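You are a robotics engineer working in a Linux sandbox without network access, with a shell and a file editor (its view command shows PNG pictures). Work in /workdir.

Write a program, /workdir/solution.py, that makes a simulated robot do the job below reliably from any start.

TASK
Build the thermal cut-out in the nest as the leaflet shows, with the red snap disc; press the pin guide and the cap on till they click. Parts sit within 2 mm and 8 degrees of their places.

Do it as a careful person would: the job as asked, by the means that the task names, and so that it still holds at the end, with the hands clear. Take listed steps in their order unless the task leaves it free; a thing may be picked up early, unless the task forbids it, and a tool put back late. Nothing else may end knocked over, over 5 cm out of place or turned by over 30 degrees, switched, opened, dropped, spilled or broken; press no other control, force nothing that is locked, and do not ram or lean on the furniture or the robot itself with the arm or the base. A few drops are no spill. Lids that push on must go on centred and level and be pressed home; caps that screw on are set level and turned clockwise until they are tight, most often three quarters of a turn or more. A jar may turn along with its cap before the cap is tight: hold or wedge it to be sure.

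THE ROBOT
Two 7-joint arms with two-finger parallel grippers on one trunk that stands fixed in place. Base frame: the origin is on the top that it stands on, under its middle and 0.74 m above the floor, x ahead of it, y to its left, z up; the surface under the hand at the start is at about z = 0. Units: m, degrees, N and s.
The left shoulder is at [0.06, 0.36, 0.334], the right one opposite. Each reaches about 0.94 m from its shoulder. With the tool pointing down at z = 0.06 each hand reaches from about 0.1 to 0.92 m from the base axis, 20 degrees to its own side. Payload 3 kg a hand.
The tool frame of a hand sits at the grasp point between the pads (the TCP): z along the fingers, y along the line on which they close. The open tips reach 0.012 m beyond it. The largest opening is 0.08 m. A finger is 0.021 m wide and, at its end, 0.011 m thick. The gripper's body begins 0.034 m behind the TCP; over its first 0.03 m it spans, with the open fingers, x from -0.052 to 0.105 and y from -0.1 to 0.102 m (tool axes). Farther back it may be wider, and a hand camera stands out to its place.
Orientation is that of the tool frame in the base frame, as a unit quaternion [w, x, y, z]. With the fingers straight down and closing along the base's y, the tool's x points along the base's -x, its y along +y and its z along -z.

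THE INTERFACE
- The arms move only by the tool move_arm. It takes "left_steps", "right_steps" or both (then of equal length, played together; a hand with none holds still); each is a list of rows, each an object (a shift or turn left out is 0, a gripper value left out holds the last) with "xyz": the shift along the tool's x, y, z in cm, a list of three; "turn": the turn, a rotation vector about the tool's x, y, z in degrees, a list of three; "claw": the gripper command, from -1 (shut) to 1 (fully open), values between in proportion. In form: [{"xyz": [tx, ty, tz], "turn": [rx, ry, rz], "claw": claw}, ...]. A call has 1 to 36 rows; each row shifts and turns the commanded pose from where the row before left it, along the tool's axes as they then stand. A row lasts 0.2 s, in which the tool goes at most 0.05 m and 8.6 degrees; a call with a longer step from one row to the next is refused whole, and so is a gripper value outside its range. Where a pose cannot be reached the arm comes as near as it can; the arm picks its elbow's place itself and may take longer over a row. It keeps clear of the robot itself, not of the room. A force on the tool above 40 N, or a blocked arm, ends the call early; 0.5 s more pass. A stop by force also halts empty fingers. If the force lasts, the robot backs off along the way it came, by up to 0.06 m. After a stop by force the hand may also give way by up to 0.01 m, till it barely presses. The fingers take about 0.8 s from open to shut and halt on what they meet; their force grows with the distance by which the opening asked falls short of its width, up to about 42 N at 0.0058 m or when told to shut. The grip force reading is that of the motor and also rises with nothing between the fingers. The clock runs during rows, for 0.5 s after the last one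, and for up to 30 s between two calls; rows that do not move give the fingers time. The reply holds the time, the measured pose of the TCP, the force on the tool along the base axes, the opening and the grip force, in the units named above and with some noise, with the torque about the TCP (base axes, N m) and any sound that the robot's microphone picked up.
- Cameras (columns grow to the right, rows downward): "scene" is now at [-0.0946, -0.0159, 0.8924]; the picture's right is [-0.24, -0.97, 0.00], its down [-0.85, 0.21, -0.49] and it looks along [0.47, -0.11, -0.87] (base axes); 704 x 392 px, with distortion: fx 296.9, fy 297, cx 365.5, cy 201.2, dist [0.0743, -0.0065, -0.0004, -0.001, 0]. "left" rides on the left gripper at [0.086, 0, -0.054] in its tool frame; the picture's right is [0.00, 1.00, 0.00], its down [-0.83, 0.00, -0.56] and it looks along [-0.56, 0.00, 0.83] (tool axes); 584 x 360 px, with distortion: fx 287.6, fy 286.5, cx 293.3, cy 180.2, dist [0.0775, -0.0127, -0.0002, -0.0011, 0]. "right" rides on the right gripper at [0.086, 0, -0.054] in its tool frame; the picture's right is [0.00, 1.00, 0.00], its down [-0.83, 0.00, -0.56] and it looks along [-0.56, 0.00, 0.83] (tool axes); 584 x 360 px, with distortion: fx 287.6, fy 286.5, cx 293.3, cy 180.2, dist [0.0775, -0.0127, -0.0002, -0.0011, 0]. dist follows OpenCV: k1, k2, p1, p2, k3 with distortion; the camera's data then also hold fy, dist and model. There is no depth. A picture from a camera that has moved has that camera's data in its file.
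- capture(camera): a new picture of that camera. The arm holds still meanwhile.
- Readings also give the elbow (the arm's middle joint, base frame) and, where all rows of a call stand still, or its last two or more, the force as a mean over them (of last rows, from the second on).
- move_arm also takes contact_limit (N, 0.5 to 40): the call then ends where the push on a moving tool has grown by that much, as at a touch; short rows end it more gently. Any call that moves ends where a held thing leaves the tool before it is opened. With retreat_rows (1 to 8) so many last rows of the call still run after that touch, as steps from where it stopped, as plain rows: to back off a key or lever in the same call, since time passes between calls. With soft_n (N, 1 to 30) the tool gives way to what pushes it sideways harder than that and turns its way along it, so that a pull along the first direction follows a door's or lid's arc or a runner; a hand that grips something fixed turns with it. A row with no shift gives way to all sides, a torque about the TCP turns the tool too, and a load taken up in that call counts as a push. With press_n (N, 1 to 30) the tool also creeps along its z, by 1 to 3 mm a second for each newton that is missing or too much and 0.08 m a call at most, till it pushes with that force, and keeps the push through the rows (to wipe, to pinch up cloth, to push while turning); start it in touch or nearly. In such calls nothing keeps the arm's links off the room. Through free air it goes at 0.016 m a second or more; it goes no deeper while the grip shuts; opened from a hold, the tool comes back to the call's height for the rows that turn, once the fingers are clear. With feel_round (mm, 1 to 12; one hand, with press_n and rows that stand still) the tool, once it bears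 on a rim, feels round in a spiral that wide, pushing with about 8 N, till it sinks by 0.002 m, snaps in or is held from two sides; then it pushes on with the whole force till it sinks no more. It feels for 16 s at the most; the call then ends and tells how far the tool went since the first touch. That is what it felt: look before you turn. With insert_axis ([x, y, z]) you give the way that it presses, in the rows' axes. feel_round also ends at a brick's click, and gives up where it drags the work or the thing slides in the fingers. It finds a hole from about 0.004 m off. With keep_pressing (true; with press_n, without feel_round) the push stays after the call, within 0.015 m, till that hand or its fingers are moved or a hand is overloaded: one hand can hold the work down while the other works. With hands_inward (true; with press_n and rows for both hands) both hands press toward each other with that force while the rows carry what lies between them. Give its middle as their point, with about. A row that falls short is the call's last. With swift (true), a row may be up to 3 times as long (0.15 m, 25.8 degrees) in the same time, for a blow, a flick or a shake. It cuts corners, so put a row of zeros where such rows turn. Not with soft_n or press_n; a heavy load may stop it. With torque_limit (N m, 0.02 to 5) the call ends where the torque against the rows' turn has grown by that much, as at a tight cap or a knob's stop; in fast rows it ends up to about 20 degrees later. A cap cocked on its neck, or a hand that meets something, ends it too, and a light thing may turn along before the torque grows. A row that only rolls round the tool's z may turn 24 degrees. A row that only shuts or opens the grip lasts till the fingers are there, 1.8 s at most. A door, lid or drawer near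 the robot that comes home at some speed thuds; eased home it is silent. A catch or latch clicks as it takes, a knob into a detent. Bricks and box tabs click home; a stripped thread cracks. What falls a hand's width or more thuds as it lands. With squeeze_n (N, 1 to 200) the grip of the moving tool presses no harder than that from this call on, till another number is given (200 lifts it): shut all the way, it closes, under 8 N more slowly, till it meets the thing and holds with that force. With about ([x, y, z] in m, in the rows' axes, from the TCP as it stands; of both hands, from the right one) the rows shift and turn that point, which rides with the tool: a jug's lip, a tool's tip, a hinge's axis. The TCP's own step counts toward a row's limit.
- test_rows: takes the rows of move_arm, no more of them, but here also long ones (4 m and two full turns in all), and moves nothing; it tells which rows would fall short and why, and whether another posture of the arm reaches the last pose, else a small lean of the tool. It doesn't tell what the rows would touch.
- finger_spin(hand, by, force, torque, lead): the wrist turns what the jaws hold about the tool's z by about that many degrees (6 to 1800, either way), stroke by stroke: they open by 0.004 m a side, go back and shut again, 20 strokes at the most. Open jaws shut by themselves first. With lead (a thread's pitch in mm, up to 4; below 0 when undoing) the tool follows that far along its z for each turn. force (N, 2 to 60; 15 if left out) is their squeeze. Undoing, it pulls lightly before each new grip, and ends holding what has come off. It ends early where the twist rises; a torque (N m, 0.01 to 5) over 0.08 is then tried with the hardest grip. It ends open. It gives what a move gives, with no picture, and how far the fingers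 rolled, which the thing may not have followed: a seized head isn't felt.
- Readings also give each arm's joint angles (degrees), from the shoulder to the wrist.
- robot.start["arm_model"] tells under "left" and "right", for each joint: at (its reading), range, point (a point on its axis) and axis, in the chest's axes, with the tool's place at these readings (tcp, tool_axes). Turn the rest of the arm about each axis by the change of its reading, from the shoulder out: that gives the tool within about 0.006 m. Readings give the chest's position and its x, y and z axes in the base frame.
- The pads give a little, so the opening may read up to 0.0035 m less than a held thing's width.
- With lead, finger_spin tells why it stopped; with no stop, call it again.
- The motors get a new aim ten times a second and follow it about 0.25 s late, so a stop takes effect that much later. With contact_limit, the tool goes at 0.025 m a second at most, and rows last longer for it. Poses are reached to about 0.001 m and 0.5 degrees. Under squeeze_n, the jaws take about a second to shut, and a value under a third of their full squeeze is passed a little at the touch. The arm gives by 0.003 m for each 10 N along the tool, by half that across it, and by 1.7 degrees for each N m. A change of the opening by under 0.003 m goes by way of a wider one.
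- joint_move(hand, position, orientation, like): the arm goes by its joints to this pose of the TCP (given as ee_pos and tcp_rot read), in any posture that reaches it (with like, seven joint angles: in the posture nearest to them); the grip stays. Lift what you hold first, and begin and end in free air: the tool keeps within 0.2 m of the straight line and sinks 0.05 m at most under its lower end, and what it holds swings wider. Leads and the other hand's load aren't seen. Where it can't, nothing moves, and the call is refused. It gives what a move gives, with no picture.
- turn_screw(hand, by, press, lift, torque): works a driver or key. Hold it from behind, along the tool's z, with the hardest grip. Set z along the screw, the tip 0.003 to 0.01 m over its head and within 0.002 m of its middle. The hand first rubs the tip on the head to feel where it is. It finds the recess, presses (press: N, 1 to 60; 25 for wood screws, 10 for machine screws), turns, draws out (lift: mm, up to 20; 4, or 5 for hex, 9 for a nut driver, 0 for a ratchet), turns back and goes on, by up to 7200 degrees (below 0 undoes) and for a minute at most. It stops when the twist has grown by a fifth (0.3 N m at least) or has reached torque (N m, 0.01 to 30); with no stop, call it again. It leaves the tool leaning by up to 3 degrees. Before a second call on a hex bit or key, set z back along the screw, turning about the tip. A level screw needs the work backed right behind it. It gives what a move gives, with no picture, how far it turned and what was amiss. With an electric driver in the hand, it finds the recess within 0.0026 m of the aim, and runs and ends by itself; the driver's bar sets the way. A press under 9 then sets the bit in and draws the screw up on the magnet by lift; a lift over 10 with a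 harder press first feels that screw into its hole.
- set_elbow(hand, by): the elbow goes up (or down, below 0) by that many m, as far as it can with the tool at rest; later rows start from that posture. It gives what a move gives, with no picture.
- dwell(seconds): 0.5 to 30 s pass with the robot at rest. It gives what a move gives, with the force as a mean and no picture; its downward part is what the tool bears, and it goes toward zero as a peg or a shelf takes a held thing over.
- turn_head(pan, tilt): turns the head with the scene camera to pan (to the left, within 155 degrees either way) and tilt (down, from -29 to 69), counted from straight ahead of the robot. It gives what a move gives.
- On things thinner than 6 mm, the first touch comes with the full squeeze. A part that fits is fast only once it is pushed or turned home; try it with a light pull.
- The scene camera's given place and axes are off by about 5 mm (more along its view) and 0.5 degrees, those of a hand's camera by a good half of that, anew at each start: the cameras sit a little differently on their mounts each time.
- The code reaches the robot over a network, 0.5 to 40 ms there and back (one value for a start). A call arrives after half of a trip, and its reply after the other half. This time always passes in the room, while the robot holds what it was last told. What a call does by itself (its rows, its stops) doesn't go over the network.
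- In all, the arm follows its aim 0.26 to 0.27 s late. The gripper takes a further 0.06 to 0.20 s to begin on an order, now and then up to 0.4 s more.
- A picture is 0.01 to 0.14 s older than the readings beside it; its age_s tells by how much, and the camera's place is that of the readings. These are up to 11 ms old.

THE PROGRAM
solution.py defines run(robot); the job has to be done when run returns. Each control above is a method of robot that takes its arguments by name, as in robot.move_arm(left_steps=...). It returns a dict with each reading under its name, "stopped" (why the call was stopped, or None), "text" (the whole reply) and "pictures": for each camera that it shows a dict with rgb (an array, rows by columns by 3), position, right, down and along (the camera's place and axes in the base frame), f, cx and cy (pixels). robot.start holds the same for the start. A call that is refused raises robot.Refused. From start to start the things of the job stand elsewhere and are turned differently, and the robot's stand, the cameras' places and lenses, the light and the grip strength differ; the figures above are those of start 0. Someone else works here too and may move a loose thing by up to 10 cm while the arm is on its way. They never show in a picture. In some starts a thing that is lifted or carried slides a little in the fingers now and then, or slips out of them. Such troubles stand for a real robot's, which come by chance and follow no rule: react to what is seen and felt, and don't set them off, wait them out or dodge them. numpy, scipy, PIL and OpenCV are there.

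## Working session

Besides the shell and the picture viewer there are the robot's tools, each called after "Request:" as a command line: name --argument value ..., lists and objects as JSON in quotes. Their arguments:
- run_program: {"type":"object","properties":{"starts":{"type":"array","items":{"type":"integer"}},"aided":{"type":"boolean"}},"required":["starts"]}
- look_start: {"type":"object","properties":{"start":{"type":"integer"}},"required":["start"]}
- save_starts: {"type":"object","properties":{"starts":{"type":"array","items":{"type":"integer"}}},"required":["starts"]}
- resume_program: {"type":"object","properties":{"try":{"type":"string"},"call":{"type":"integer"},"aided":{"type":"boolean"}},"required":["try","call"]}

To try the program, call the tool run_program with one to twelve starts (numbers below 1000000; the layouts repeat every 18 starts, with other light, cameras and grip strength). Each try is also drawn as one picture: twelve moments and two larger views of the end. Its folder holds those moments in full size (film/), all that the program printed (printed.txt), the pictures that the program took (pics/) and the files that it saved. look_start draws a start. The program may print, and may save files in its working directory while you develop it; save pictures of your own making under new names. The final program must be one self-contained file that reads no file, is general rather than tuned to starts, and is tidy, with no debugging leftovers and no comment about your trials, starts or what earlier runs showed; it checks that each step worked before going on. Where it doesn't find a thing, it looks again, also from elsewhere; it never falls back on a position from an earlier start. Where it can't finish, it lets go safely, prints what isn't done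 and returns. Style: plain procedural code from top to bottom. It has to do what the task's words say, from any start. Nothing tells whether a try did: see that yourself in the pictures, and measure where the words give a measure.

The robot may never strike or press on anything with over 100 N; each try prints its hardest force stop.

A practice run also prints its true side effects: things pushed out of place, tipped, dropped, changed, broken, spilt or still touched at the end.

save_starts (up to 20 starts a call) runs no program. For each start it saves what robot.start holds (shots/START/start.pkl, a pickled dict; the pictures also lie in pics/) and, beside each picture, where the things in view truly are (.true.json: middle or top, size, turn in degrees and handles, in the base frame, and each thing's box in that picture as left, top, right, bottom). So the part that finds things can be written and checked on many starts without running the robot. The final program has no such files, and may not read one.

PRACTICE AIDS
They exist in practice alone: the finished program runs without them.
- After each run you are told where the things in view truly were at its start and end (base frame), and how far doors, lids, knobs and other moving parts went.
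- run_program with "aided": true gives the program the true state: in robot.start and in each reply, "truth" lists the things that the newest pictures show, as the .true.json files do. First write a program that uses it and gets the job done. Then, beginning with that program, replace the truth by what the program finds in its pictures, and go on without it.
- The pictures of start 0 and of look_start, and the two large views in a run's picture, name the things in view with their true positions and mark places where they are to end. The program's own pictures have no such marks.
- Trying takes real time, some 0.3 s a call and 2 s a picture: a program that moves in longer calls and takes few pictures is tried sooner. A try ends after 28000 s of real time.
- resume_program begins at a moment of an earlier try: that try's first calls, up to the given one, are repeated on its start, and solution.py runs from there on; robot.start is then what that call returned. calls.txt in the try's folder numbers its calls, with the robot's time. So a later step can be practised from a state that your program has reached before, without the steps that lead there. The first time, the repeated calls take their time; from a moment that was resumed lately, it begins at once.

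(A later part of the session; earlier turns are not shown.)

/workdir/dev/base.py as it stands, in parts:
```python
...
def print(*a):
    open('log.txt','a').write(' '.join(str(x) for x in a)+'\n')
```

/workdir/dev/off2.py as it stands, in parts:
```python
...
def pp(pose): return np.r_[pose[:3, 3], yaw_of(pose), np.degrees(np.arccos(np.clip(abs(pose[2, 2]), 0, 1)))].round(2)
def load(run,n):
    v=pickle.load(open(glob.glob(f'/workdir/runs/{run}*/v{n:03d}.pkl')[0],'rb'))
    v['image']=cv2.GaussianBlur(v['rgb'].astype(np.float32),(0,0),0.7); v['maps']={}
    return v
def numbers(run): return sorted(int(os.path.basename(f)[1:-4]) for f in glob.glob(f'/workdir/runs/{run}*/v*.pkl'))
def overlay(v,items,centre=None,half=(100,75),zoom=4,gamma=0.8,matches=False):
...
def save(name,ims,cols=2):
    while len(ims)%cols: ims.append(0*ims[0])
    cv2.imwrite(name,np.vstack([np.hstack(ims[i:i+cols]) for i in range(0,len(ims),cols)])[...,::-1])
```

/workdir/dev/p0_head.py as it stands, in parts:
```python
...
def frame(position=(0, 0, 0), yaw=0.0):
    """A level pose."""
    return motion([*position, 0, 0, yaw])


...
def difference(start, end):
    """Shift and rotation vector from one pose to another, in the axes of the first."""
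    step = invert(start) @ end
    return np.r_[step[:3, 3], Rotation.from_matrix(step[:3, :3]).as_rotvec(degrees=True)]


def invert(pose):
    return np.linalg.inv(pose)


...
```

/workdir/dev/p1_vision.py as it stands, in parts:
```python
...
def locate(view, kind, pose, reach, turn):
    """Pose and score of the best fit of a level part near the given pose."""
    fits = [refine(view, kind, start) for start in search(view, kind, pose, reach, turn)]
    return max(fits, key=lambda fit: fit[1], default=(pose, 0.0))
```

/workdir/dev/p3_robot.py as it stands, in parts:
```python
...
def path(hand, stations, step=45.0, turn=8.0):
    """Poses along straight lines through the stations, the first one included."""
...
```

Request:
run_program --starts '[140,141,142,143,144,145,146,147,148,154,155,157]' --aided true

```text
start 140: the program ran to its end; ended at 548 s after 481 calls; force stops 0; side effects: none; picture: runs/035_start140/film.png
truly, at the start (base frame, m): ceramic body middle [0.311, 0.241, 0.012], turned 0.0 degrees; terminal block middle [0.19, -0.021, 0.007], turned 121.0 degrees; terminal block middle [0.13, -0.052, 0.007], turned -15.0 degrees; contact bridge middle [0.339, -0.047, 0.007], turned 7.0 degrees; red snap disc middle [0.43, -0.038, 0.004], turned 82.0 degrees; pin guide middle [0.122, 0.061, 0.006], turned -151.0 degrees; sensing cap middle [0.205, -0.131, 0.006], turned -173.0 degrees; leaflet middle [0.583, 0.122, 0.133], turned -90.0 degrees; thumb nut middle [0.39, 0.46, 0.008], turned 90.0 degrees; thumb nut middle [0.33, 0.46, 0.008], turned 90.0 degrees
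truly, at the end (base frame, m): ceramic body middle [0.25, 0.06, 0.028], turned -90.0 degrees; terminal block middle [0.249, 0.082, 0.029], turned 90.0 degrees; red snap disc middle [0.25, 0.061, 0.046], turned -157.0 degrees; pin guide middle [0.25, 0.06, 0.04], turned 91.0 degrees; sensing cap middle [0.25, 0.06, 0.048], turned -143.0 degrees; dial thermometer middle [0.258, 0.52, 0.041], turned -90.0 degrees; thumb nut middle [0.33, 0.46, 0.008], turned 90.0 degrees; thumb nut middle [0.39, 0.46, 0.008], turned 90.0 degrees; ceramic stand-off middle [0.33, 0.595, 0.01], turned -90.0 degrees; ceramic stand-off middle [0.39, 0.595, 0.01], turned -90.0 degrees
The cut-out is built.

start 141: the program ran to its end; ended at 450 s after 390 calls; force stops 0; side effects: none; picture: runs/035_start141/film.png
truly, at the start (base frame, m): ceramic body middle [0.282, 0.283, 0.012], turned -37.0 degrees; terminal block middle [0.279, -0.012, 0.007], turned 152.0 degrees; terminal block middle [0.217, -0.05, 0.007], turned -36.0 degrees; contact bridge middle [0.47, -0.025, 0.007], turned -6.0 degrees; red snap disc middle [0.195, 0.099, 0.004], turned -111.0 degrees; pin guide middle [0.479, 0.082, 0.006], turned -179.0 degrees; sensing cap middle [0.415, -0.172, 0.006], turned -42.0 degrees; leaflet middle [0.626, 0.05, 0.133], turned -92.0 degrees; thumb nut middle [0.44, 0.51, 0.008], turned 90.0 degrees; thumb nut middle [0.38, 0.51, 0.008], turned 90.0 degrees; brass spacer middle [0.44, 0.58, 0.006], turned -90.0 degrees; blue snap disc middle [0.42, 0.07, 0.004], turned 90.0 degrees; cartridge heater middle [0.308, 0.508, 0.03], turned -90.0 degrees; brass spacer middle [0.38, 0.58, 0.006], turned -90.0 degrees; dial thermometer middle [0.308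, 0.57, 0.041], turned -90.0 degrees; ceramic stand-off middle [0.44, 0.645, 0.01], turned -90.0 degrees
truly, at the end (base frame, m): ceramic body middle [0.3, 0.111, 0.028], turned -90.0 degrees; terminal block middle [0.3, 0.133, 0.029], turned 90.0 degrees; terminal block middle [0.3, 0.089, 0.029], turned -89.0 degrees; contact bridge middle [0.299, 0.111, 0.035], turned 89.0 degrees; red snap disc middle [0.299, 0.11, 0.046], turned -108.0 degrees; pin guide middle [0.3, 0.111, 0.04], turned -90.0 degrees; sensing cap middle [0.3, 0.111, 0.048], turned 18.0 degrees; dial thermometer middle [0.308, 0.57, 0.041], turned -90.0 degrees; cartridge heater middle [0.308, 0.508, 0.03], turned -90.0 degrees; thumb nut middle [0.38, 0.51, 0.008], turned 90.0 degrees; thumb nut middle [0.44, 0.51, 0.008], turned 90.0 degrees; brass spacer middle [0.38, 0.58, 0.006], turned -90.0 degrees; cartridge heater middle [0.308, 0.632, 0.03], turned -90.0 degrees; sample switch middle [0.252, 0.592, 0.022], turned -90.0 degrees; brass spacer middle [0.44, 0.58, 0.006], turned -90.0 degrees; sample switch middle [0.252, 0.636, 0.022], turned -90.0 degrees
The cut-out is built.

start 142: the program ran to its end; ended at 541 s after 490 calls; force stops 0; side effects: none; picture: runs/035_start142/film.png
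truly, at the start (base frame, m): ceramic body middle [0.361, 0.033, 0.012], turned -138.0 degrees; terminal block middle [0.089, 0.108, 0.007], turned 57.0 degrees; terminal block middle [0.312, -0.081, 0.007], turned 38.0 degrees; contact bridge middle [0.196, 0.306, 0.007], turned 142.0 degrees; red snap disc middle [0.335, 0.239, 0.004], turned 180.0 degrees; pin guide middle [0.16, 0.152, 0.006], turned 94.0 degrees; sensing cap middle [0.193, -0.024, 0.006], turned 95.0 degrees; leaflet middle [0.541, 0.157, 0.133], turned -94.0 degrees; blue snap disc middle [0.37, 0.12, 0.004], turned 90.0 degrees; thumb nut middle [0.39, 0.56, 0.008], turned 90.0 degrees; thumb nut middle [0.33, 0.56, 0.008], turned 90.0 degrees
truly, at the end (base frame, m): ceramic body middle [0.25, 0.16, 0.028], turned 90.0 degrees; terminal block middle [0.25, 0.138, 0.029], turned -90.0 degrees; terminal block middle [0.25, 0.182, 0.029], turned 90.0 degrees; contact bridge middle [0.25, 0.16, 0.035], turned 89.0 degrees; red snap disc middle [0.25, 0.16, 0.046], turned -150.0 degrees; pin guide middle [0.25, 0.16, 0.04], turned 90.0 degrees; sensing cap middle [0.25, 0.16, 0.048], turned 94.0 degrees; cartridge heater middle [0.258, 0.558, 0.03], turned -90.0 degrees; dial thermometer middle [0.258, 0.62, 0.041], turned -90.0 degrees; thumb nut middle [0.33, 0.56, 0.008], turned 90.0 degrees; thumb nut middle [0.39, 0.56, 0.008], turned 90.0 degrees; brass spacer middle [0.33, 0.63, 0.006], turned -90.0 degrees; brass spacer middle [0.39, 0.63, 0.006], turned -90.0 degrees; leaflet middle [0.541, 0.157, 0.133], turned -94.0 degrees; cartridge heater middle [0.258, 0.682, 0.03], turned -90.0 degrees; ceramic stand-off middle [0.33, 0.695, 0.01], turned -90.0 degrees
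The body has slipped from the fingers.
The right arm could not be parked: it found no way there; nothing moved
The cut-out is built.

start 143: the program ran to its end; ended at 89 s after 66 calls; force stops 0; side effects: none; picture: runs/035_start143/film.png
truly, at the start (base frame, m): ceramic body middle [0.422, 0.126, 0.012], turned -84.0 degrees; terminal block middle [0.162, -0.121, 0.007], turned 52.0 degrees; terminal block middle [0.217, 0.121, 0.007], turned -15.0 degrees; contact bridge middle [0.192, 0.179, 0.007], turned 5.0 degrees; red snap disc middle [0.19, -0.012, 0.004], turned -174.0 degrees; pin guide middle [0.286, -0.067, 0.006], turned -36.0 degrees; sensing cap middle [0.439, -0.141, 0.006], turned -135.0 degrees; leaflet middle [0.59, 0.143, 0.133], turned -98.0 degrees; thumb nut middle [0.44, 0.46, 0.008], turned 90.0 degrees; blue snap disc middle [0.42, 0.02, 0.004], turned 90.0 degrees; thumb nut middle [0.38, 0.46, 0.008], turned 90.0 degrees; brass spacer middle [0.44, 0.53, 0.006], turned -90.0 degrees; cartridge heater middle [0.308, 0.458, 0.03], turned -90.0 degrees; brass spacer middle [0.38, 0.53, 0.006], turned -90.0 degrees; dial thermometer middle [0.308, 0.52, 0.041], turned -90.0 degrees; ceramic stand-off middle [0.44, 0.595, 0.01], turned -90.0 degrees
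truly, at the end (base frame, m): ceramic body middle [0.422, 0.126, 0.012], turned -84.0 degrees; terminal block middle [0.162, -0.121, 0.007], turned 52.0 degrees; terminal block middle [0.217, 0.121, 0.007], turned -15.0 degrees; contact bridge middle [0.192, 0.179, 0.007], turned 5.0 degrees; red snap disc middle [0.19, -0.012, 0.004], turned -174.0 degrees; pin guide middle [0.286, -0.067, 0.006], turned -36.0 degrees; sensing cap middle [0.439, -0.141, 0.006], turned -135.0 degrees; dial thermometer middle [0.308, 0.52, 0.041], turned -90.0 degrees; cartridge heater middle [0.308, 0.458, 0.03], turned -90.0 degrees; thumb nut middle [0.38, 0.46, 0.008], turned 90.0 degrees; thumb nut middle [0.44, 0.46, 0.008], turned 90.0 degrees; cartridge heater middle [0.308, 0.582, 0.03], turned -90.0 degrees; brass spacer middle [0.38, 0.53, 0.006], turned -90.0 degrees; brass spacer middle [0.44, 0.53, 0.006], turned -90.0 degrees; ceramic stand-off middle [0.38, 0.595, 0.01], turned -90.0 degrees; sample switch middle [0.252, 0.586, 0.022], turned -90.0 degrees
Not done: the right camera does not show the nest clearly. Still to be fitted: body, terminal, terminal, bridge, guide, disc, cap.

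start 144: the program ran to its end; ended at 457 s after 410 calls; force stops 0; side effects: none; picture: runs/035_start144/film.png
truly, at the start (base frame, m): ceramic body middle [0.28, 0.079, 0.012], turned -107.0 degrees; terminal block middle [0.367, -0.186, 0.007], turned 148.0 degrees; terminal block middle [0.184, -0.17, 0.007], turned -118.0 degrees; contact bridge middle [0.222, -0.082, 0.007], turned -82.0 degrees; red snap disc middle [0.43, -0.005, 0.004], turned 122.0 degrees; pin guide middle [0.431, -0.342, 0.006], turned 84.0 degrees; sensing cap middle [0.448, -0.07, 0.006], turned 169.0 degrees; leaflet middle [0.622, -0.176, 0.133], turned -88.0 degrees; blue snap disc middle [0.42, -0.18, 0.004], turned 90.0 degrees; thumb nut middle [0.44, 0.26, 0.008], turned 90.0 degrees; thumb nut middle [0.38, 0.26, 0.008], turned 90.0 degrees; brass spacer middle [0.44, 0.33, 0.006], turned -90.0 degrees; cartridge heater middle [0.308, 0.258, 0.03], turned -90.0 degrees; brass spacer middle [0.38, 0.33, 0.006], turned -90.0 degrees; dial thermometer middle [0.308, 0.32, 0.041], turned -90.0 degrees; ceramic stand-off middle [0.44, 0.395, 0.01], turned -90.0 degrees
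truly, at the end (base frame, m): ceramic body middle [0.3, -0.14, 0.028], turned -90.0 degrees; terminal block middle [0.3, -0.119, 0.029], turned 89.0 degrees; terminal block middle [0.3, -0.162, 0.029], turned -90.0 degrees; pin guide middle [0.3, -0.14, 0.04], turned 89.0 degrees; sensing cap middle [0.3, -0.14, 0.048], turned 78.0 degrees; dial thermometer middle [0.308, 0.32, 0.041], turned -90.0 degrees; cartridge heater middle [0.308, 0.382, 0.03], turned -90.0 degrees; ceramic stand-off middle [0.38, 0.395, 0.01], turned -90.0 degrees; sample switch middle [0.252, 0.386, 0.022], turned -90.0 degrees; ceramic stand-off middle [0.44, 0.395, 0.01], turned -90.0 degrees; sample switch middle [0.252, 0.342, 0.022], turned -90.0 degrees; brass spacer middle [0.38, 0.33, 0.006], turned -90.0 degrees; finger guard middle [0.44, 0.57, 0.036], turned -90.0 degrees; cartridge heater middle [0.308, 0.258, 0.03], turned -90.0 degrees; brass spacer middle [0.44, 0.33, 0.006], turned -90.0 degrees; sample switch middle [0.252, 0.298, 0.022], turned -90.0 degrees
The cut-out is built.

start 145: the program ran to its end; ended at 529 s after 462 calls; force stops 0; side effects: none; picture: runs/035_start145/film.png
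truly, at the start (base frame, m): ceramic body middle [0.163, 0.058, 0.012], turned 32.0 degrees; terminal block middle [0.19, -0.29, 0.007], turned 15.0 degrees; terminal block middle [0.354, -0.091, 0.007], turned 28.0 degrees; contact bridge middle [0.035, -0.132, 0.007], turned 172.0 degrees; red snap disc middle [0.262, 0.148, 0.004], turned -115.0 degrees; pin guide middle [0.352, 0.097, 0.006], turned 46.0 degrees; sensing cap middle [0.268, -0.106, 0.006], turned -77.0 degrees; leaflet middle [0.549, 0.001, 0.133], turned -94.0 degrees; blue snap disc middle [0.37, -0.03, 0.004], turned 90.0 degrees; thumb nut middle [0.39, 0.41, 0.008], turned 90.0 degrees; brass spacer middle [0.39, 0.48, 0.006], turned -90.0 degrees; thumb nut middle [0.33, 0.41, 0.008], turned 90.0 degrees
truly, at the end (base frame, m): ceramic body middle [0.251, 0.011, 0.028], turned 90.0 degrees; terminal block middle [0.251, 0.033, 0.029], turned 90.0 degrees; red snap disc middle [0.25, 0.01, 0.046], turned -116.0 degrees; pin guide middle [0.251, 0.011, 0.04], turned 90.0 degrees; sensing cap middle [0.251, 0.011, 0.048], turned -79.0 degrees; dial thermometer middle [0.258, 0.47, 0.041], turned -90.0 degrees; cartridge heater middle [0.258, 0.408, 0.03], turned -90.0 degrees; thumb nut middle [0.39, 0.41, 0.008], turned 90.0 degrees; thumb nut middle [0.33, 0.41, 0.008], turned 90.0 degrees; brass spacer middle [0.39, 0.48, 0.006], turned -90.0 degrees; brass spacer middle [0.33, 0.48, 0.006], turned -90.0 degrees; ceramic stand-off middle [0.39, 0.545, 0.01], turned -90.0 degrees; ceramic stand-off middle [0.33, 0.545, 0.01], turned -90.0 degrees; finger guard middle [0.39, 0.72, 0.036], turned -90.0 degrees
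The cut-out is built.

start 146: the program ran to its end; ended at 403 s after 360 calls; force stops 0; side effects: none; picture: runs/035_start146/film.png
truly, at the start (base frame, m): ceramic body middle [0.164, 0.045, 0.012], turned 0.0 degrees; terminal block middle [0.348, -0.128, 0.007], turned 21.0 degrees; terminal block middle [0.419, -0.055, 0.007], turned -55.0 degrees; red snap disc middle [0.346, 0.175, 0.004], turned 21.0 degrees; pin guide middle [0.178, 0.127, 0.006], turned -85.0 degrees; sensing cap middle [0.415, -0.166, 0.006], turned -8.0 degrees; leaflet middle [0.62, 0.094, 0.133], turned -91.0 degrees; thumb nut middle [0.44, 0.46, 0.008], turned 90.0 degrees; thumb nut middle [0.38, 0.46, 0.008], turned 90.0 degrees; cartridge heater middle [0.308, 0.458, 0.03], turned -90.0 degrees; brass spacer middle [0.44, 0.53, 0.006], turned -90.0 degrees; blue snap disc middle [0.42, 0.02, 0.004], turned 90.0 degrees; dial thermometer middle [0.308, 0.52, 0.041], turned -90.0 degrees; brass spacer middle [0.38, 0.53, 0.006], turned -90.0 degrees; sample switch middle [0.252, 0.454, 0.022], turned -90.0 degrees; ceramic stand-off middle [0.44, 0.595, 0.01], turned -90.0 degrees
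truly, at the end (base frame, m): ceramic body middle [0.3, 0.061, 0.028], turned -90.0 degrees; terminal block middle [0.301, 0.082, 0.029], turned 91.0 degrees; terminal block middle [0.3, 0.039, 0.029], turned -90.0 degrees; pin guide middle [0.3, 0.061, 0.04], turned -90.0 degrees; sensing cap middle [0.3, 0.061, 0.048], turned 22.0 degrees; dial thermometer middle [0.308, 0.52, 0.041], turned -90.0 degrees; cartridge heater middle [0.308, 0.458, 0.03], turned -90.0 degrees; thumb nut middle [0.38, 0.46, 0.008], turned 90.0 degrees; thumb nut middle [0.44, 0.46, 0.008], turned 90.0 degrees; cartridge heater middle [0.308, 0.582, 0.03], turned -90.0 degrees; brass spacer middle [0.38, 0.53, 0.006], turned -90.0 degrees; brass spacer middle [0.44, 0.53, 0.006], turned -90.0 degrees; ceramic stand-off middle [0.38, 0.595, 0.01], turned -90.0 degrees; sample switch middle [0.252, 0.586, 0.022], turned -90.0 degrees; ceramic stand-off middle [0.44, 0.595, 0.01], turned -90.0 degrees
The cut-out is built.

start 147: the program ran to its end; ended at 567 s after 488 calls; force stops 0; side effects: none; picture: runs/035_start147/film.png
truly, at the start (base frame, m): ceramic body middle [0.273, 0.215, 0.012], turned 73.0 degrees; terminal block middle [0.259, -0.253, 0.007], turned 21.0 degrees; terminal block middle [0.356, -0.186, 0.007], turned -3.0 degrees; contact bridge middle [0.139, 0.024, 0.007], turned 7.0 degrees; red snap disc middle [0.204, 0.058, 0.004], turned -144.0 degrees; pin guide middle [0.241, -0.028, 0.006], turned 133.0 degrees; sensing cap middle [0.376, -0.073, 0.006], turned 37.0 degrees; thumb nut middle [0.44, 0.46, 0.008], turned 90.0 degrees; leaflet middle [0.589, 0.025, 0.133], turned -91.0 degrees; thumb nut middle [0.38, 0.46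, 0.008], turned 90.0 degrees; brass spacer middle [0.44, 0.53, 0.006], turned -90.0 degrees; cartridge heater middle [0.308, 0.458, 0.03], turned -90.0 degrees; dial thermometer middle [0.308, 0.52, 0.041], turned -90.0 degrees; brass spacer middle [0.38, 0.53, 0.006], turned -90.0 degrees; ceramic stand-off middle [0.44, 0.595, 0.01], turned -90.0 degrees
truly, at the end (base frame, m): ceramic body middle [0.3, 0.061, 0.028], turned 90.0 degrees; terminal block middle [0.3, 0.082, 0.029], turned 90.0 degrees; red snap disc middle [0.3, 0.061, 0.046], turned -174.0 degrees; pin guide middle [0.3, 0.061, 0.04], turned -90.0 degrees; sensing cap middle [0.3, 0.061, 0.048], turned 37.0 degrees; dial thermometer middle [0.308, 0.52, 0.041], turned -90.0 degrees; cartridge heater middle [0.308, 0.458, 0.03], turned -90.0 degrees; thumb nut middle [0.38, 0.46, 0.008], turned 90.0 degrees; thumb nut middle [0.44, 0.46, 0.008], turned 90.0 degrees; cartridge heater middle [0.308, 0.582, 0.03], turned -90.0 degrees; brass spacer middle [0.38, 0.53, 0.006], turned -90.0 degrees; brass spacer middle [0.44, 0.53, 0.006], turned -90.0 degrees; ceramic stand-off middle [0.38, 0.595, 0.01], turned -90.0 degrees; sample switch middle [0.252, 0.586, 0.022], turned -90.0 degrees; ceramic stand-off middle [0.44, 0.595, 0.01], turned -90.0 degrees
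The terminal has slipped from the fingers.
The cut-out is built.

start 148: the program ran to its end; ended at 511 s after 540 calls; force stops 0; side effects: none; picture: runs/035_start148/film.png
truly, at the start (base frame, m): ceramic body middle [0.182, 0.261, 0.012], turned -23.0 degrees; terminal block middle [0.43, 0.05, 0.007], turned 126.0 degrees; terminal block middle [0.231, -0.231, 0.007], turned -28.0 degrees; contact bridge middle [0.164, -0.192, 0.007], turned 74.0 degrees; red snap disc middle [0.227, -0.17, 0.004], turned -132.0 degrees; pin guide middle [0.155, -0.078, 0.006], turned 148.0 degrees; sensing cap middle [0.366, -0.122, 0.006], turned -152.0 degrees; leaflet middle [0.572, -0.008, 0.133], turned -93.0 degrees; blue snap disc middle [0.37, -0.03, 0.004], turned 90.0 degrees
truly, at the end (base frame, m): ceramic body middle [0.182, 0.261, 0.012], turned -23.0 degrees; terminal block middle [0.43, 0.05, 0.007], turned 126.0 degrees; terminal block middle [0.231, -0.231, 0.007], turned -28.0 degrees; contact bridge middle [0.164, -0.192, 0.007], turned 74.0 degrees; red snap disc middle [0.227, -0.17, 0.004], turned -132.0 degrees; pin guide middle [0.155, -0.078, 0.006], turned 148.0 degrees; sensing cap middle [0.366, -0.122, 0.006], turned -152.0 degrees; dial thermometer middle [0.258, 0.47, 0.041], turned -90.0 degrees; cartridge heater middle [0.258, 0.408, 0.03], turned -90.0 degrees; thumb nut middle [0.39, 0.41, 0.008], turned 90.0 degrees; thumb nut middle [0.33, 0.41, 0.008], turned 90.0 degrees; brass spacer middle [0.39, 0.48, 0.006], turned -90.0 degrees; brass spacer middle [0.33, 0.48, 0.006], turned -90.0 degrees; cartridge heater middle [0.258, 0.532, 0.03], turned -90.0 degrees; ceramic stand-off middle [0.39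, 0.545, 0.01], turned -90.0 degrees; ceramic stand-off middle [0.33, 0.545, 0.01], turned -90.0 degrees
Not done: the body could not be fitted. Still to be fitted: body, terminal, terminal, bridge, guide, disc, cap.

start 154: the program ran to its end; ended at 59 s after 46 calls; force stops 0; side effects: none; picture: runs/035_start154/film.png
truly, at the start (base frame, m): ceramic body middle [0.302, 0.176, 0.012], turned -90.0 degrees; terminal block middle [0.327, -0.091, 0.007], turned 77.0 degrees; terminal block middle [0.155, -0.127, 0.007], turned 5.0 degrees; contact bridge middle [0.212, -0.317, 0.007], turned 174.0 degrees; red snap disc middle [0.18, -0.016, 0.004], turned -112.0 degrees; pin guide middle [0.186, -0.189, 0.006], turned 3.0 degrees; sensing cap middle [0.333, -0.19, 0.006], turned 105.0 degrees; leaflet middle [0.533, -0.168, 0.133], turned -89.0 degrees; blue snap disc middle [0.37, -0.13, 0.004], turned 90.0 degrees; thumb nut middle [0.39, 0.31, 0.008], turned 90.0 degrees; brass spacer middle [0.39, 0.38, 0.006], turned -90.0 degrees; thumb nut middle [0.33, 0.31, 0.008], turned 90.0 degrees; ceramic stand-off middle [0.39, 0.445, 0.01], turned -90.0 degrees; brass spacer middle [0.33, 0.38, 0.006], turned -90.0 degrees
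truly, at the end (base frame, m): ceramic body middle [0.302, 0.176, 0.012], turned -90.0 degrees; terminal block middle [0.327, -0.091, 0.007], turned 77.0 degrees; terminal block middle [0.155, -0.127, 0.007], turned 5.0 degrees; contact bridge middle [0.212, -0.317, 0.007], turned 174.0 degrees; red snap disc middle [0.18, -0.016, 0.004], turned -112.0 degrees; pin guide middle [0.186, -0.189, 0.006], turned 3.0 degrees; sensing cap middle [0.333, -0.19, 0.006], turned 105.0 degrees; dial thermometer middle [0.258, 0.37, 0.041], turned -90.0 degrees; ceramic stand-off middle [0.39, 0.445, 0.01], turned -90.0 degrees; ceramic stand-off middle [0.33, 0.445, 0.01], turned -90.0 degrees; brass spacer middle [0.39, 0.38, 0.006], turned -90.0 degrees; brass spacer middle [0.33, 0.38, 0.006], turned -90.0 degrees; cartridge heater middle [0.258, 0.308, 0.03], turned -90.0 degrees; thumb nut middle [0.39, 0.31, 0.008], turned 90.0 degrees; thumb nut middle [0.33, 0.31, 0.008], turned 90.0 degrees; sample switch middle [0.202, 0.348, 0.022], turned -90.0 degrees
Not done: the left camera does not show the nest clearly. Still to be fitted: body, terminal, terminal, bridge, guide, disc, cap.

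start 155: the program ran to its end; ended at 455 s after 406 calls; force stops 0; side effects: none; picture: runs/035_start155/film.png
truly, at the start (base frame, m): ceramic body middle [0.253, 0.257, 0.012], turned -92.0 degrees; terminal block middle [0.23, -0.097, 0.007], turned -17.0 degrees; terminal block middle [0.311, -0.028, 0.007], turned 61.0 degrees; contact bridge middle [0.352, 0.378, 0.007], turned -76.0 degrees; red snap disc middle [0.194, -0.031, 0.004], turned -12.0 degrees; pin guide middle [0.332, 0.192, 0.006], turned -51.0 degrees; sensing cap middle [0.243, -0.189, 0.006], turned 78.0 degrees; leaflet middle [0.584, 0.119, 0.133], turned -90.0 degrees; thumb nut middle [0.39, 0.51, 0.008], turned 90.0 degrees; thumb nut middle [0.33, 0.51, 0.008], turned 90.0 degrees; brass spacer middle [0.39, 0.58, 0.006], turned -90.0 degrees; blue snap disc middle [0.37, 0.07, 0.004], turned 90.0 degrees
truly, at the end (base frame, m): ceramic body middle [0.25, 0.111, 0.028], turned -90.0 degrees; terminal block middle [0.25, 0.132, 0.029], turned 90.0 degrees; red snap disc middle [0.25, 0.11, 0.046], turned -12.0 degrees; pin guide middle [0.25, 0.111, 0.04], turned 90.0 degrees; sensing cap middle [0.25, 0.111, 0.048], turned 108.0 degrees; dial thermometer middle [0.258, 0.57, 0.041], turned -90.0 degrees; thumb nut middle [0.39, 0.51, 0.008], turned 90.0 degrees; thumb nut middle [0.33, 0.51, 0.008], turned 90.0 degrees; brass spacer middle [0.39, 0.58, 0.006], turned -90.0 degrees; brass spacer middle [0.33, 0.58, 0.006], turned -90.0 degrees; cartridge heater middle [0.258, 0.632, 0.03], turned -90.0 degrees; ceramic stand-off middle [0.39, 0.645, 0.01], turned -90.0 degrees; ceramic stand-off middle [0.33, 0.645, 0.01], turned -90.0 degrees
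The cut-out is built.

start 157: the program ran to its end; ended at 489 s after 433 calls; force stops 0; side effects: none; picture: runs/035_start157/film.png
truly, at the start (base frame, m): ceramic body middle [0.116, 0.17, 0.012], turned 133.0 degrees; terminal block middle [0.378, -0.086, 0.007], turned -126.0 degrees; terminal block middle [0.341, -0.313, 0.007], turned -88.0 degrees; contact bridge middle [0.431, -0.15, 0.007], turned 54.0 degrees; red snap disc middle [0.175, -0.123, 0.004], turned 86.0 degrees; pin guide middle [0.435, 0.077, 0.006], turned 75.0 degrees; sensing cap middle [0.419, -0.004, 0.006], turned -96.0 degrees; leaflet middle [0.625, 0.055, 0.133], turned -88.0 degrees; thumb nut middle [0.44, 0.36, 0.008], turned 90.0 degrees; thumb nut middle [0.38, 0.36, 0.008], turned 90.0 degrees; brass spacer middle [0.44, 0.43, 0.006], turned -90.0 degrees; blue snap disc middle [0.42, -0.08, 0.004], turned 90.0 degrees
truly, at the end (base frame, m): ceramic body middle [0.301, -0.04, 0.028], turned 90.0 degrees; terminal block middle [0.301, -0.019, 0.029], turned 90.0 degrees; pin guide middle [0.301, -0.04, 0.04], turned -90.0 degrees; sensing cap middle [0.301, -0.04, 0.048], turned -66.0 degrees; dial thermometer middle [0.308, 0.42, 0.041], turned -90.0 degrees; cartridge heater middle [0.308, 0.482, 0.03], turned -90.0 degrees; cartridge heater middle [0.308, 0.358, 0.03], turned -90.0 degrees; brass spacer middle [0.38, 0.43, 0.006], turned -90.0 degrees; sample switch middle [0.252, 0.398, 0.022], turned -90.0 degrees; thumb nut middle [0.38, 0.36, 0.008], turned 90.0 degrees; ceramic stand-off middle [0.38, 0.495, 0.01], turned -90.0 degrees; sample switch middle [0.252, 0.354, 0.022], turned -90.0 degrees; brass spacer middle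 [0.44, 0.43, 0.006], turned -90.0 degrees; thumb nut middle [0.44, 0.36, 0.008], turned 90.0 degrees; ceramic stand-off middle [0.44, 0.495, 0.01], turned -90.0 degrees; finger guard middle [0.44, 0.67, 0.036], turned -90.0 degrees
The guide has sprung off its catch.
The cut-out is built.
```

```bash
cd /workdir; for s in 143 154; do cut -c1-220 runs/035_start$s/log.txt | sed 's/  */ /g'; echo; done; grep -v "  test\|settled" runs/035_start148/log.txt | sed 's/  */ /g' | cut -c1-200 | head -50
```

```text
[24 22s 30w] survey [('nest', [300.0, 60.0, -90.0], 0.58)]
[43 53s 57w] calibrated left 4 [ 88.9 0.97 -56.73 -26.91 -27.06 86.85] [299.9 60.13 0. -89.85 0. ] 0.65
[45 56s 60w] joint move left [42.5, -64.5, -41.3, 152.3, -36.2, 86.0, 24.6]
[46 58s 61w] now [-15.9, -46.5, 4.0, 155.0, 2.9, 71.6, -14.1]
[63 79s 79w] calibrated right 4 [ 87.68 -2.44 -56.61 -27.34 -26.37 87.45] [299.89 60.56 0. -90.39 0. ] 0.28
[63 79s 79w] UNFINISHED the right camera does not show the nest clearly
[65 84s 82w] joint move right [126.1, 57.0, -145.8, 153.3, 29.0, 80.0, -39.2]
[66 89s 85w] now [-15.8, -46.4, 3.9, 155.0, 2.9, 71.4, -14.1]
[66 89s 85w] end

[24 22s 62w] survey [('nest', [252.0, -91.0, 90.0], 0.54)]
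[43 52s 84w] calibrated left 4 [ 93.05 3.98 -47.62 -26.63 -26.71 87.43] [246.23 -83.73 0. 89.48 0. ] 0.04
[43 52s 84w] UNFINISHED the left camera does not show the nest clearly
[45 56s 87w] joint move left [53.6, -73.8, -46.0, 151.0, -43.7, 94.4, 32.8]
[46 59s 88w] now [-15.8, -46.5, 3.9, 155.0, 2.9, 71.5, -14.1]
[46 59s 88w] end

[23 19s 29w] survey [('nest', [247.0, 12.0, -90.0], 0.52)]
[42 50s 60w] calibrated left 4 [ 87.06 -1.4 -58.04 -27.17 -26.64 87.03] [249.86 10.22 0. -89.91 0. ] 0.48
[44 53s 63w] joint move left [53.5, -73.8, -45.8, 151.1, -43.6, 94.4, 33.3]
[45 56s 64w] now [-16.0, -46.5, 3.9, 155.0, 3.2, 71.5, -14.4]
[62 76s 86w] calibrated right 4 [ 79.33 2.25 -53.68 -25.17 -26.84 87.65] [250.28 8.24 0. -90.41 0. ] 0.31
[62 76s 86w] no plan body 0
[64 81s 89w] joint move right [41.8, -63.9, -40.8, 152.6, -35.6, 85.3, 23.9]
[65 83s 90w] now [-15.8, -46.6, 3.9, 155.1, 2.9, 71.4, -14.0]
[85 99s 159w] survey [('disc', [224.0, -174.0, -0.0], 0.71), ('bridge', [160.0, -197.0, 74.0], 0.66), ('spare disc', [367.0, -32.0, -0.0], 0.64), ('cap', [362.0, -125.0, -0.0], 0.58), ('guide', [152.0
[94 117s 178w] plan aside body right [184.69 260.15 15.41 156.48 12. ] to [320. 148.24 0. -73.52 0. ] cost 3.50
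[100 126s 184w] seen body [181.61 261.88 0. -24.08 0. ] moved 1.07 score 0.54 0.54
[105 131s 187w] hover body [182.4 258.95 0. -24.12 0. ] [ 1.92 -2.35 0. 0. 0. -0.03] 0.29
[114 136s 195w] plan aside body right [185.74 260.03 16.46 155.92 22. ] to [320. 148.24 0. -74.08 0. ] cost 4.05
[120 145s 200w] seen body [181.7 261.78 0. -24.1 0. ] moved 0.14 score 0.53 0.53
[125 150s 205w] hover body [179.22 264.22 0. -23.4 0. ] [-3.26 1.21 0. 0. 0. 0.7 ] 0.23
[128 150s 212w] plan aside body right [184. 260.76 15.41 155.9 12. ] to [320. 148.24 0. -74.1 0. ] cost 4.52
[134 156s 216w] seen body [181.58 262.06 0. -24.12 0. ] moved 0.31 score 0.52 0.52
[139 160s 219w] hover body [182.38 259.36 0. -24.02 0. ] [ 1.83 -2.15 0. 0. 0. 0.1 ] 0.28
[144 160s 225w] plan aside body right [188.97 258.76 17.09 155.88 33. ] to [320. 148.24 0. -74.12 0. ] cost 4.96
[150 165s 228w] seen body [181.51 262.26 0. -23.74 0. ] moved 0.21 score 0.54 0.54
[155 170s 231w] hover body [178.06 264.3 0. -23.85 0. ] [-3.98 0.48 0. 0. 0. -0.11] 0.23
[160 170s 235w] plan aside body right [192.49 257.43 13.6 156.26 0. ] to [320. 148.24 0. -73.74 0. ] cost 5.10
[166 176s 239w] seen body [181.68 261.9 0. -23.87 0. ] moved 0.40 score 0.52 0.52
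[171 180s 243w] hover body [181.36 259.77 0. -23.76 0. ] [ 0.57 -2.07 0. 0. 0. 0.11] 0.32
[176 180s 247w] plan aside body right [183.64 260.32 15.41 141.13 12. ] to [320. 148.24 0. -73.87 0. ] cost 5.56
[182 186s 251w] seen body [181.77 262.57 0. -24.12 0. ] moved 0.67 score 0.50 0.50
[187 189s 254w] hover body [182.11 258.47 0. -24.28 0. ] [ 1.98 -3.6 0. 0. 0. -0.16] 0.33
[192 189s 258w] plan aside body right [183.25 260.53 15.41 125.88 12. ] to [320. 148.24 0. -74.12 0. ] cost 5.72
[198 195s 261w] seen body [182.38 262.36 0. -22.84 0. ] moved 0.64 score 0.51 0.51
[203 199s 269w] hover body [180.78 261.17 0. -23.56 0. ] [-1.02 -1.71 0. 0. 0. -0.72] 0.26
[208 199s 273w] plan aside body right [189.84 259.22 17.09 157.16 33. ] to [320. 148.24 0. -72.84 0. ] cost 6.00
[213 206s 277w] seen body [182.52 260.88 0. -23.85 0. ] moved 1.48 score 0.42 0.42
[218 210s 281w] hover body [179.99 259.88 0. -24.75 0. ] [-1.91 -1.94 0. 0. 0. -0.91] 0.22
[223 210s 284w] plan aside body right [193.5 256.03 13.6 156.15 0. ] to [320. 148.24 0. -73.85 0. ] cost 6.02
[228 218s 288w] seen body [182.42 260.63 0. -23.91 0. ] moved 0.27 score 0.41 0.41
[233 221s 291w] hover body [181.18 259.82 0. -23.81 0. ] [-0.8 -1.24 0. 0. 0. 0.09] 0.32
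[235 226s 294w] joint move right [-124.1, 78.5, 132.8, 151.5, -46.1, 98.3, 36.0]
[236 232s 297w] now [-16.1, -46.7, 4.1, 155.2, 3.1, 71.5, -14.3]
[241 232s 303w] plan aside body right [184.9 260.24 15.41 171.09 12. ] to [240. 148.24 0. -73.91 0. ] cost 6.04
[247 242s 309w] seen body [180.93 261.71 0. -23.63 0. ] moved 1.83 score 0.53 0.53
[252 246s 312w] hover body [183.12 258.95 0. -24.28 0. ] [ 3.11 -1.65 0. 0. 0. -0.65] 0.32
[257 246s 316w] plan aside body right [183.24 260.7 15.41 156.37 12. ] to [320. 148.24 0. -73.63 0. ] cost 6.52
[262 252s 319w] seen body [182.02 260.66 0. -25.32 0. ] moved 1.52 score 0.42 0.42
[267 257s 322w] hover body [179.58 260.58 0. -24.1 0. ] [-2.18 -1.12 0. 0. 0. 1.22] 0.25
[272 257s 326w] plan aside body right [183.94 259.03 15.41 139.68 12. ] to [320. 148.24 0. -75.32 0. ] cost 6.49
[277 263s 329w] seen body [181.95 260.68 0. -24.06 0. ] moved 0.08 score 0.46 0.46
[282 267s 332w] hover body [178.07 260.66 0. -24.15 0. ] [-3.54 -1.6 0. 0. 0. -0.09] 0.33
[288 267s 336w] plan aside body right [186.65 256.87 16.98 140.94 30. ] to [320. 148.24 0. -74.06 0. ] cost 6.66
[293 272s 339w] seen body [181.51 260.19 0. -24.08 0. ] moved 0.66 score 0.47 0.47
[298 276s 342w] hover body [179.14 260.74 0. -27.08 0. ] [-2.39 -0.47 0. 0. 0. -3. ] 0.23
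```

```bash
cd /workdir; cat > dev/t28.py <<'E'
import sys; sys.path.insert(0,'dev')
from off2 import *
import re
def calib_views(run):
    L=open(f'runs/{run}/log.txt').read().split('\n')
    m=[re.match(r"\[(\d+) .*survey \[\('nest', \[(.*?)\]",l) for l in L]; m=[x for x in m if x][0]
    x,y,yaw=map(float,m[2].split(',')); nest=frame((x,y,0),yaw); prev=int(m[1]); out=[]
    for l in L:
        m=re.match(r'\[(\d+) .*calibrated (\w+) (\d) \[(.*?)\] \[(.*?)\] (\S+)',l)
        if m:
            ns=[n for n in numbers(run+'/') if prev<n<=int(m[1])] if 0 else [n for n in sorted(int(os.path.basename(f)[1:-4]) for f in glob.glob(f'runs/{run}/v*.pkl')) if prev<n<=int(m[1])]
            prev=int(m[1]); out.append((m[2],ns,nest,np.array(m[4].split(),float),float(m[6])))
            p=np.array(m[5].split(),float); nest=frame(p[:3],p[3])
    return out
def ld(run,n):
    v=pickle.load(open(f'/workdir/runs/{run}/v{n:03d}.pkl','rb')); v['image']=cv2.GaussianBlur(v['rgb'].astype(np.float32),(0,0),0.7); v['maps']={}; return v
if __name__=='__main__':
    ims=[]
    for run,i in (('035_start143',1),('035_start154',0),('035_start148',1)):
        hand,ns,nest,mount,score=calib_views(run)[i]
        V=[ld(run,n) for n in ns]; given=invert(V[0]['tool'])@V[0]['camera']
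        print(run,hand,ns,difference(np.eye(4),given))
        for v in V:
            p,s=locate(v,'nest',nest,16,4); print('  ',pp(p),round(s,2))
            ims.append(overlay(v,[('nest',p)],half=(125,100),zoom=2))
    save('m1.png',ims,4)
E
python3 dev/t28.py
```

```text
035_start143 right [51, 55, 59, 63] [ 85.8    0.4  -54.4  -26.85 -26.78  86.99]
   [300.    56.31   0.   -90.01   0.  ] 0.36
   [300.48  60.44   0.   -89.89   0.  ] 0.45
   [298.5   62.81   0.   -90.16   0.  ] 0.35
   [302.06  61.7    0.   -89.89   0.  ] 0.42
035_start154 left [31, 35, 39, 43] [ 85.9   -0.3  -53.6  -26.85 -26.78  87.  ]
   [242.86 -89.85   0.    92.11   0.  ] 0.06
   [235.32 -81.42   0.    90.63   0.  ] 0.06
   [237.03 -94.69   0.    91.51   0.  ] 0.05
   [264.55 -88.75   0.    90.53   0.  ] 0.05
035_start148 right [50, 54, 58, 62] [ 85.8   -0.6  -54.4  -26.75 -26.75  86.98]
   [252.51   8.15   0.   -89.7    0.  ] 0.46
   [251.65   8.46   0.   -89.97   0.  ] 0.43
   [249.24   4.42   0.   -89.74   0.  ] 0.39
   [251.25  10.12   0.   -89.84   0.  ] 0.31
```

View /workdir/m1.png

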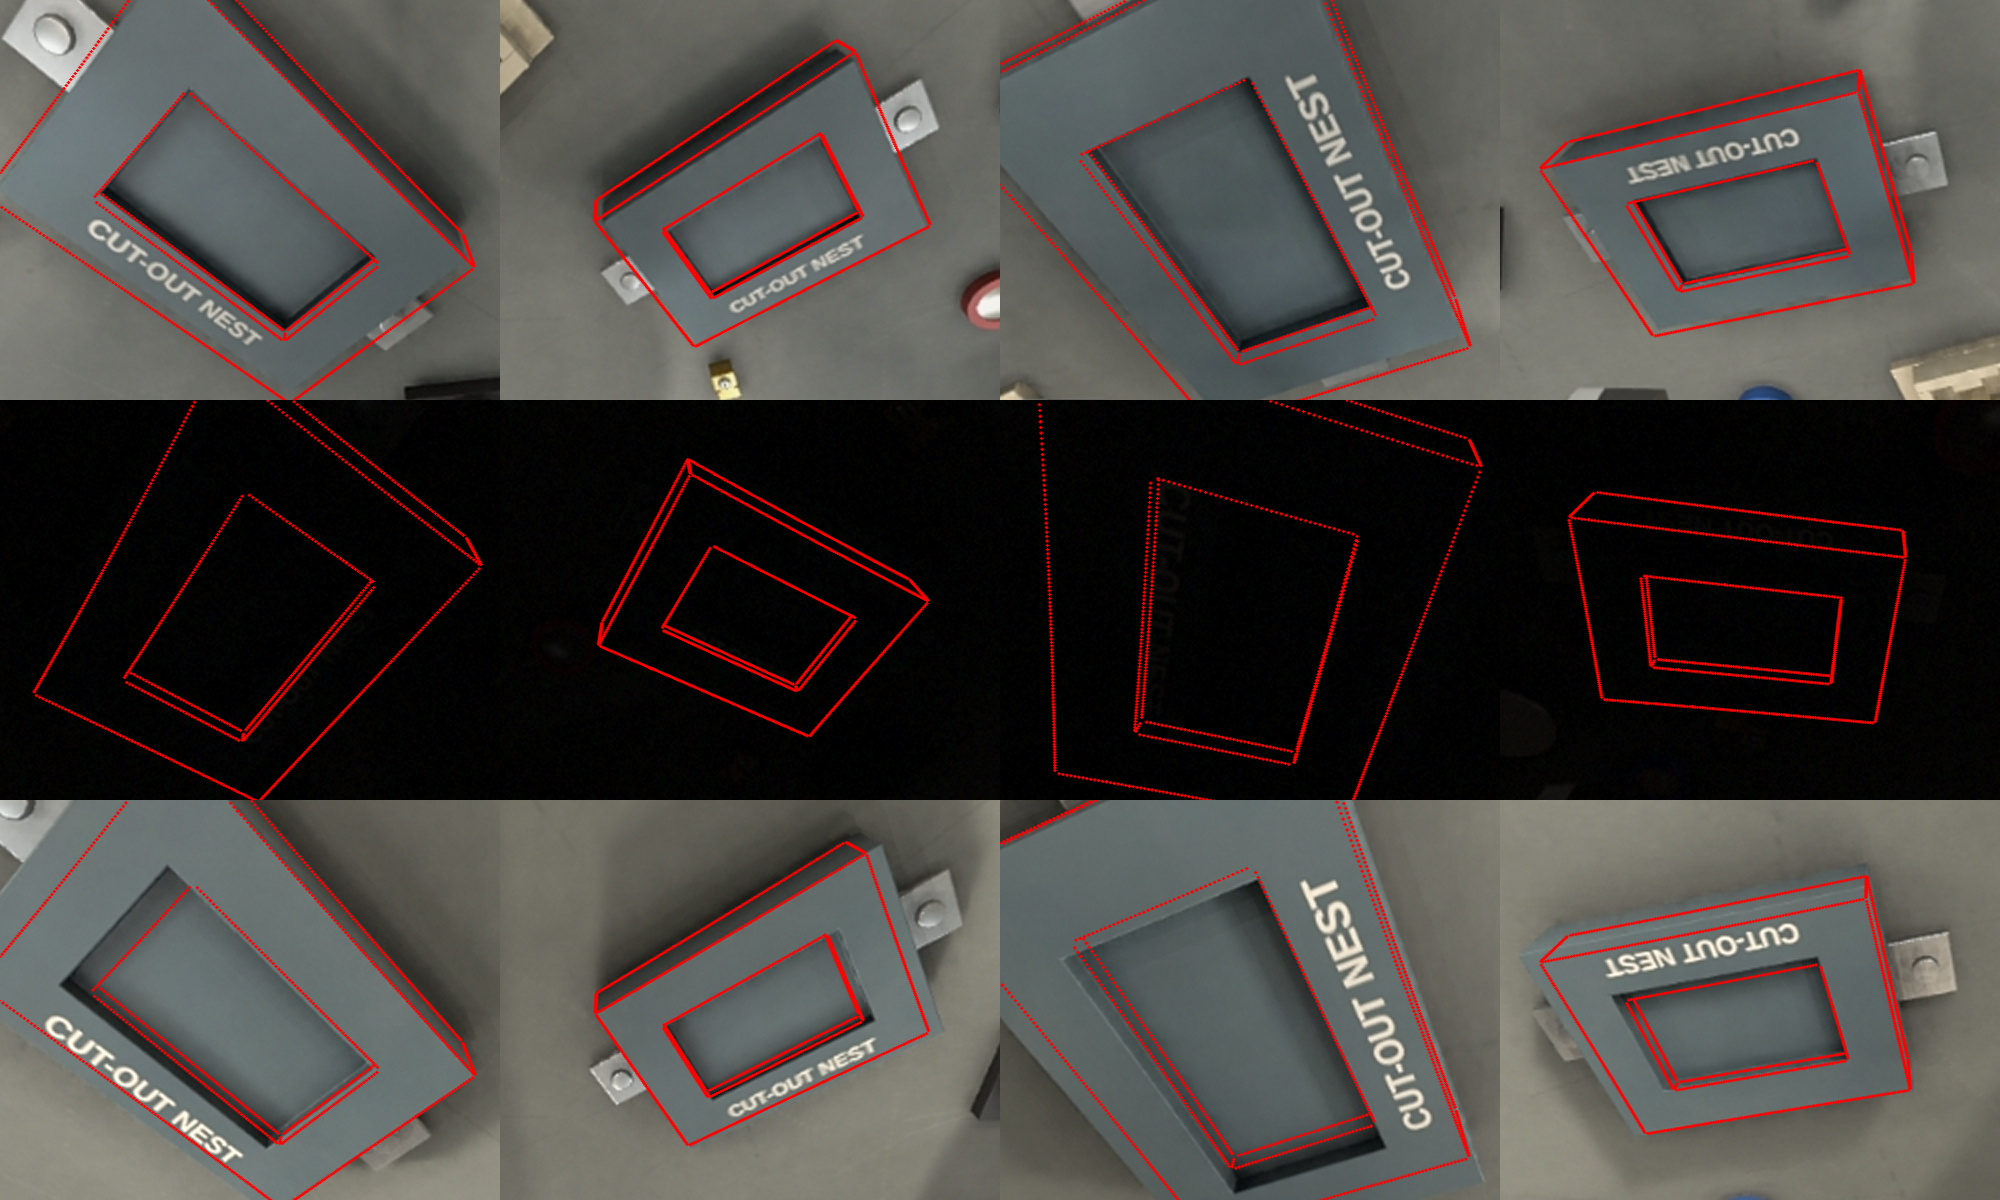

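```bash
cd /workdir; ls runs/035_start154/pics | head -30; python3 - <<'E'
import sys; sys.path.insert(0,'dev')
from t28 import *
ims=[]
for f in sorted(glob.glob('runs/035_start154/pics/*.png')):
    im=cv2.imread(f); print(f.split('/')[-1],im.shape,im.mean((0,1)),im.max(),im[100:120,100:120].std((0,1)))
    if im.shape[0]==360 and len(ims)<9: ims.append(np.clip(im*(100/im.mean()),0,255).astype(np.uint8)[...,::-1])
save('m1.png',ims,3)
E
cat runs/035_start154/pics/*left.json | head -40; grep -A3 "capture" runs/035_start154/replies.txt | head -12 | cut -c1-400
```

```text
000_left.json
000_left.png
000_right.json
000_right.png
000_scene.json
000_scene.png
010_left.json
010_left.png
015_left.json
015_left.png
023_right.json
023_right.png
027_right.json
027_right.png
036_left.json
036_left.png
040_left.json
040_left.png
045_left.json
045_left.png
049_left.json
049_left.png
000_left.png (360, 584, 3) [1.2  1.64 1.91] 11 [0.6  0.58 0.61]
000_right.png (360, 584, 3) [ 88.57 103.87 115.63] 216 [0.99 1.1  1.11]
000_scene.png (392, 704, 3) [111.47 119.87 122.91] 255 [8.61 8.45 8.18]
010_left.png (360, 584, 3) [0.82 1.06 1.25] 11 [0.58 0.58 0.56]
015_left.png (360, 584, 3) [0.93 1.17 1.35] 12 [0.62 0.69 0.67]
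023_right.png (360, 584, 3) [ 82.02  94.12 102.42] 245 [1.25 1.48 1.44]
027_right.png (360, 584, 3) [82.45 91.54 96.94] 255 [1.9  2.03 2.15]
036_left.png (360, 584, 3) [0.79 0.95 1.04] 10 [0.61 0.64 0.72]
040_left.png (360, 584, 3) [1.13 1.35 1.48] 14 [0.64 0.68 0.7 ]
045_left.png (360, 584, 3) [1.   1.24 1.39] 12 [0.64 0.68 0.68]
049_left.png (360, 584, 3) [1.09 1.36 1.54] 13 [0.56 0.62 0.58]
{"position": [0.5404, 0.1897, 0.338], "right": [-0.0013, 1.0, 0.0004], "down": [0.8266, 0.0009, 0.5627], "along": [0.5627, 0.0011, -0.8266], "f": 287.6, "cx": 293.3, "cy": 180.2, "fy": 286.5, "dist": [0.0775, -0.0127, -0.0002, -0.0011, 0], "model": "radial", "age_s": 0.023}{"position": [0.3405, 0.1697, 0.3815], "right": [-0.0016, 1.0, -0.0013], "down": [0.9872, 0.0018, 0.159], "along": [0.159, -0.0011, -0.9872], "f": 287.6, "cx": 293.3, "cy": 180.2, "fy": 286.5, "dist": [0.0775, -0.0127, -0.0002, -0.0011, 0], "model": "radial", "age_s": 0.022}{"position": [0.1896, 0.1596, 0.3805], "right": [-0.0036, 1.0, -0.0006], "down": [1.0, 0.0036, 0.0037], "along": [0.0037, -0.0006, -1.0], "f": 287.6, "cx": 293.3, "cy": 180.2, "fy": 286.5, "dist": [0.0775, -0.0127, -0.0002, -0.0011, 0], "model": "radial", "age_s": 0.028}{"position": [0.276, -0.1698, 0.1642], "right": [-0.7873, -0.6166, -0.0019], "down": [-0.5103, 0.6497, 0.5634], "along": [-0.3462, 0.4446, -0.8261], "f": 287.6, "cx": 293.3, "cy": 180.2, "fy": 286.5, "dist": [0.0775, -0.0127, -0.0002, -0.0011, 0], "model": "radial", "age_s": 0.05}{"position": [0.3178, 0.0112, 0.2338], "right": [0.4695, -0.8829, 0.002], "down": [-0.7308, -0.3873, 0.562], "along": [-0.4954, -0.2654, -0.8271], "f": 287.6, "cx": 293.3, "cy": 180.2, "fy": 286.5, "dist": [0.0775, -0.0127, -0.0002, -0.0011, 0], "model": "radial", "age_s": 0.052}{"position": [0.2482, -0.0127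, 0.1347], "right": [0.9513, 0.3082, -0.0004], "down": [0.2544, -0.7845, 0.5656], "along": [0.174, -0.5381, -0.8247], "f": 287.6, "cx": 293.3, "cy": 180.2, "fy": 286.5, "dist": [0.0775, -0.0127, -0.0002, -0.0011, 0], "model": "radial", "age_s": 0.031}{"position": [0.1309, -0.0585, 0.1947], "right": [-0.1385, 0.9903, 0.0004], "down": [0.818, 0.1142, 0.5637], "along": [0.5583, 0.0784, -0.826], "f": 287.6, "cx": 293.3, "cy": 180.2, "fy": 286.5, "dist": [0.0775, -0.0127, -0.0002, -0.0011, 0], "model": "radial", "age_s": 0.033}9 capture {'camera': 'left'}
taken
10 test_rows {'left_steps': 1}
every row is in reach
--
13 capture {'camera': 'left'}
taken
14 test_rows {'left_steps': 1}
every row is in reach
--
20 capture {'camera': 'right'}
taken
```

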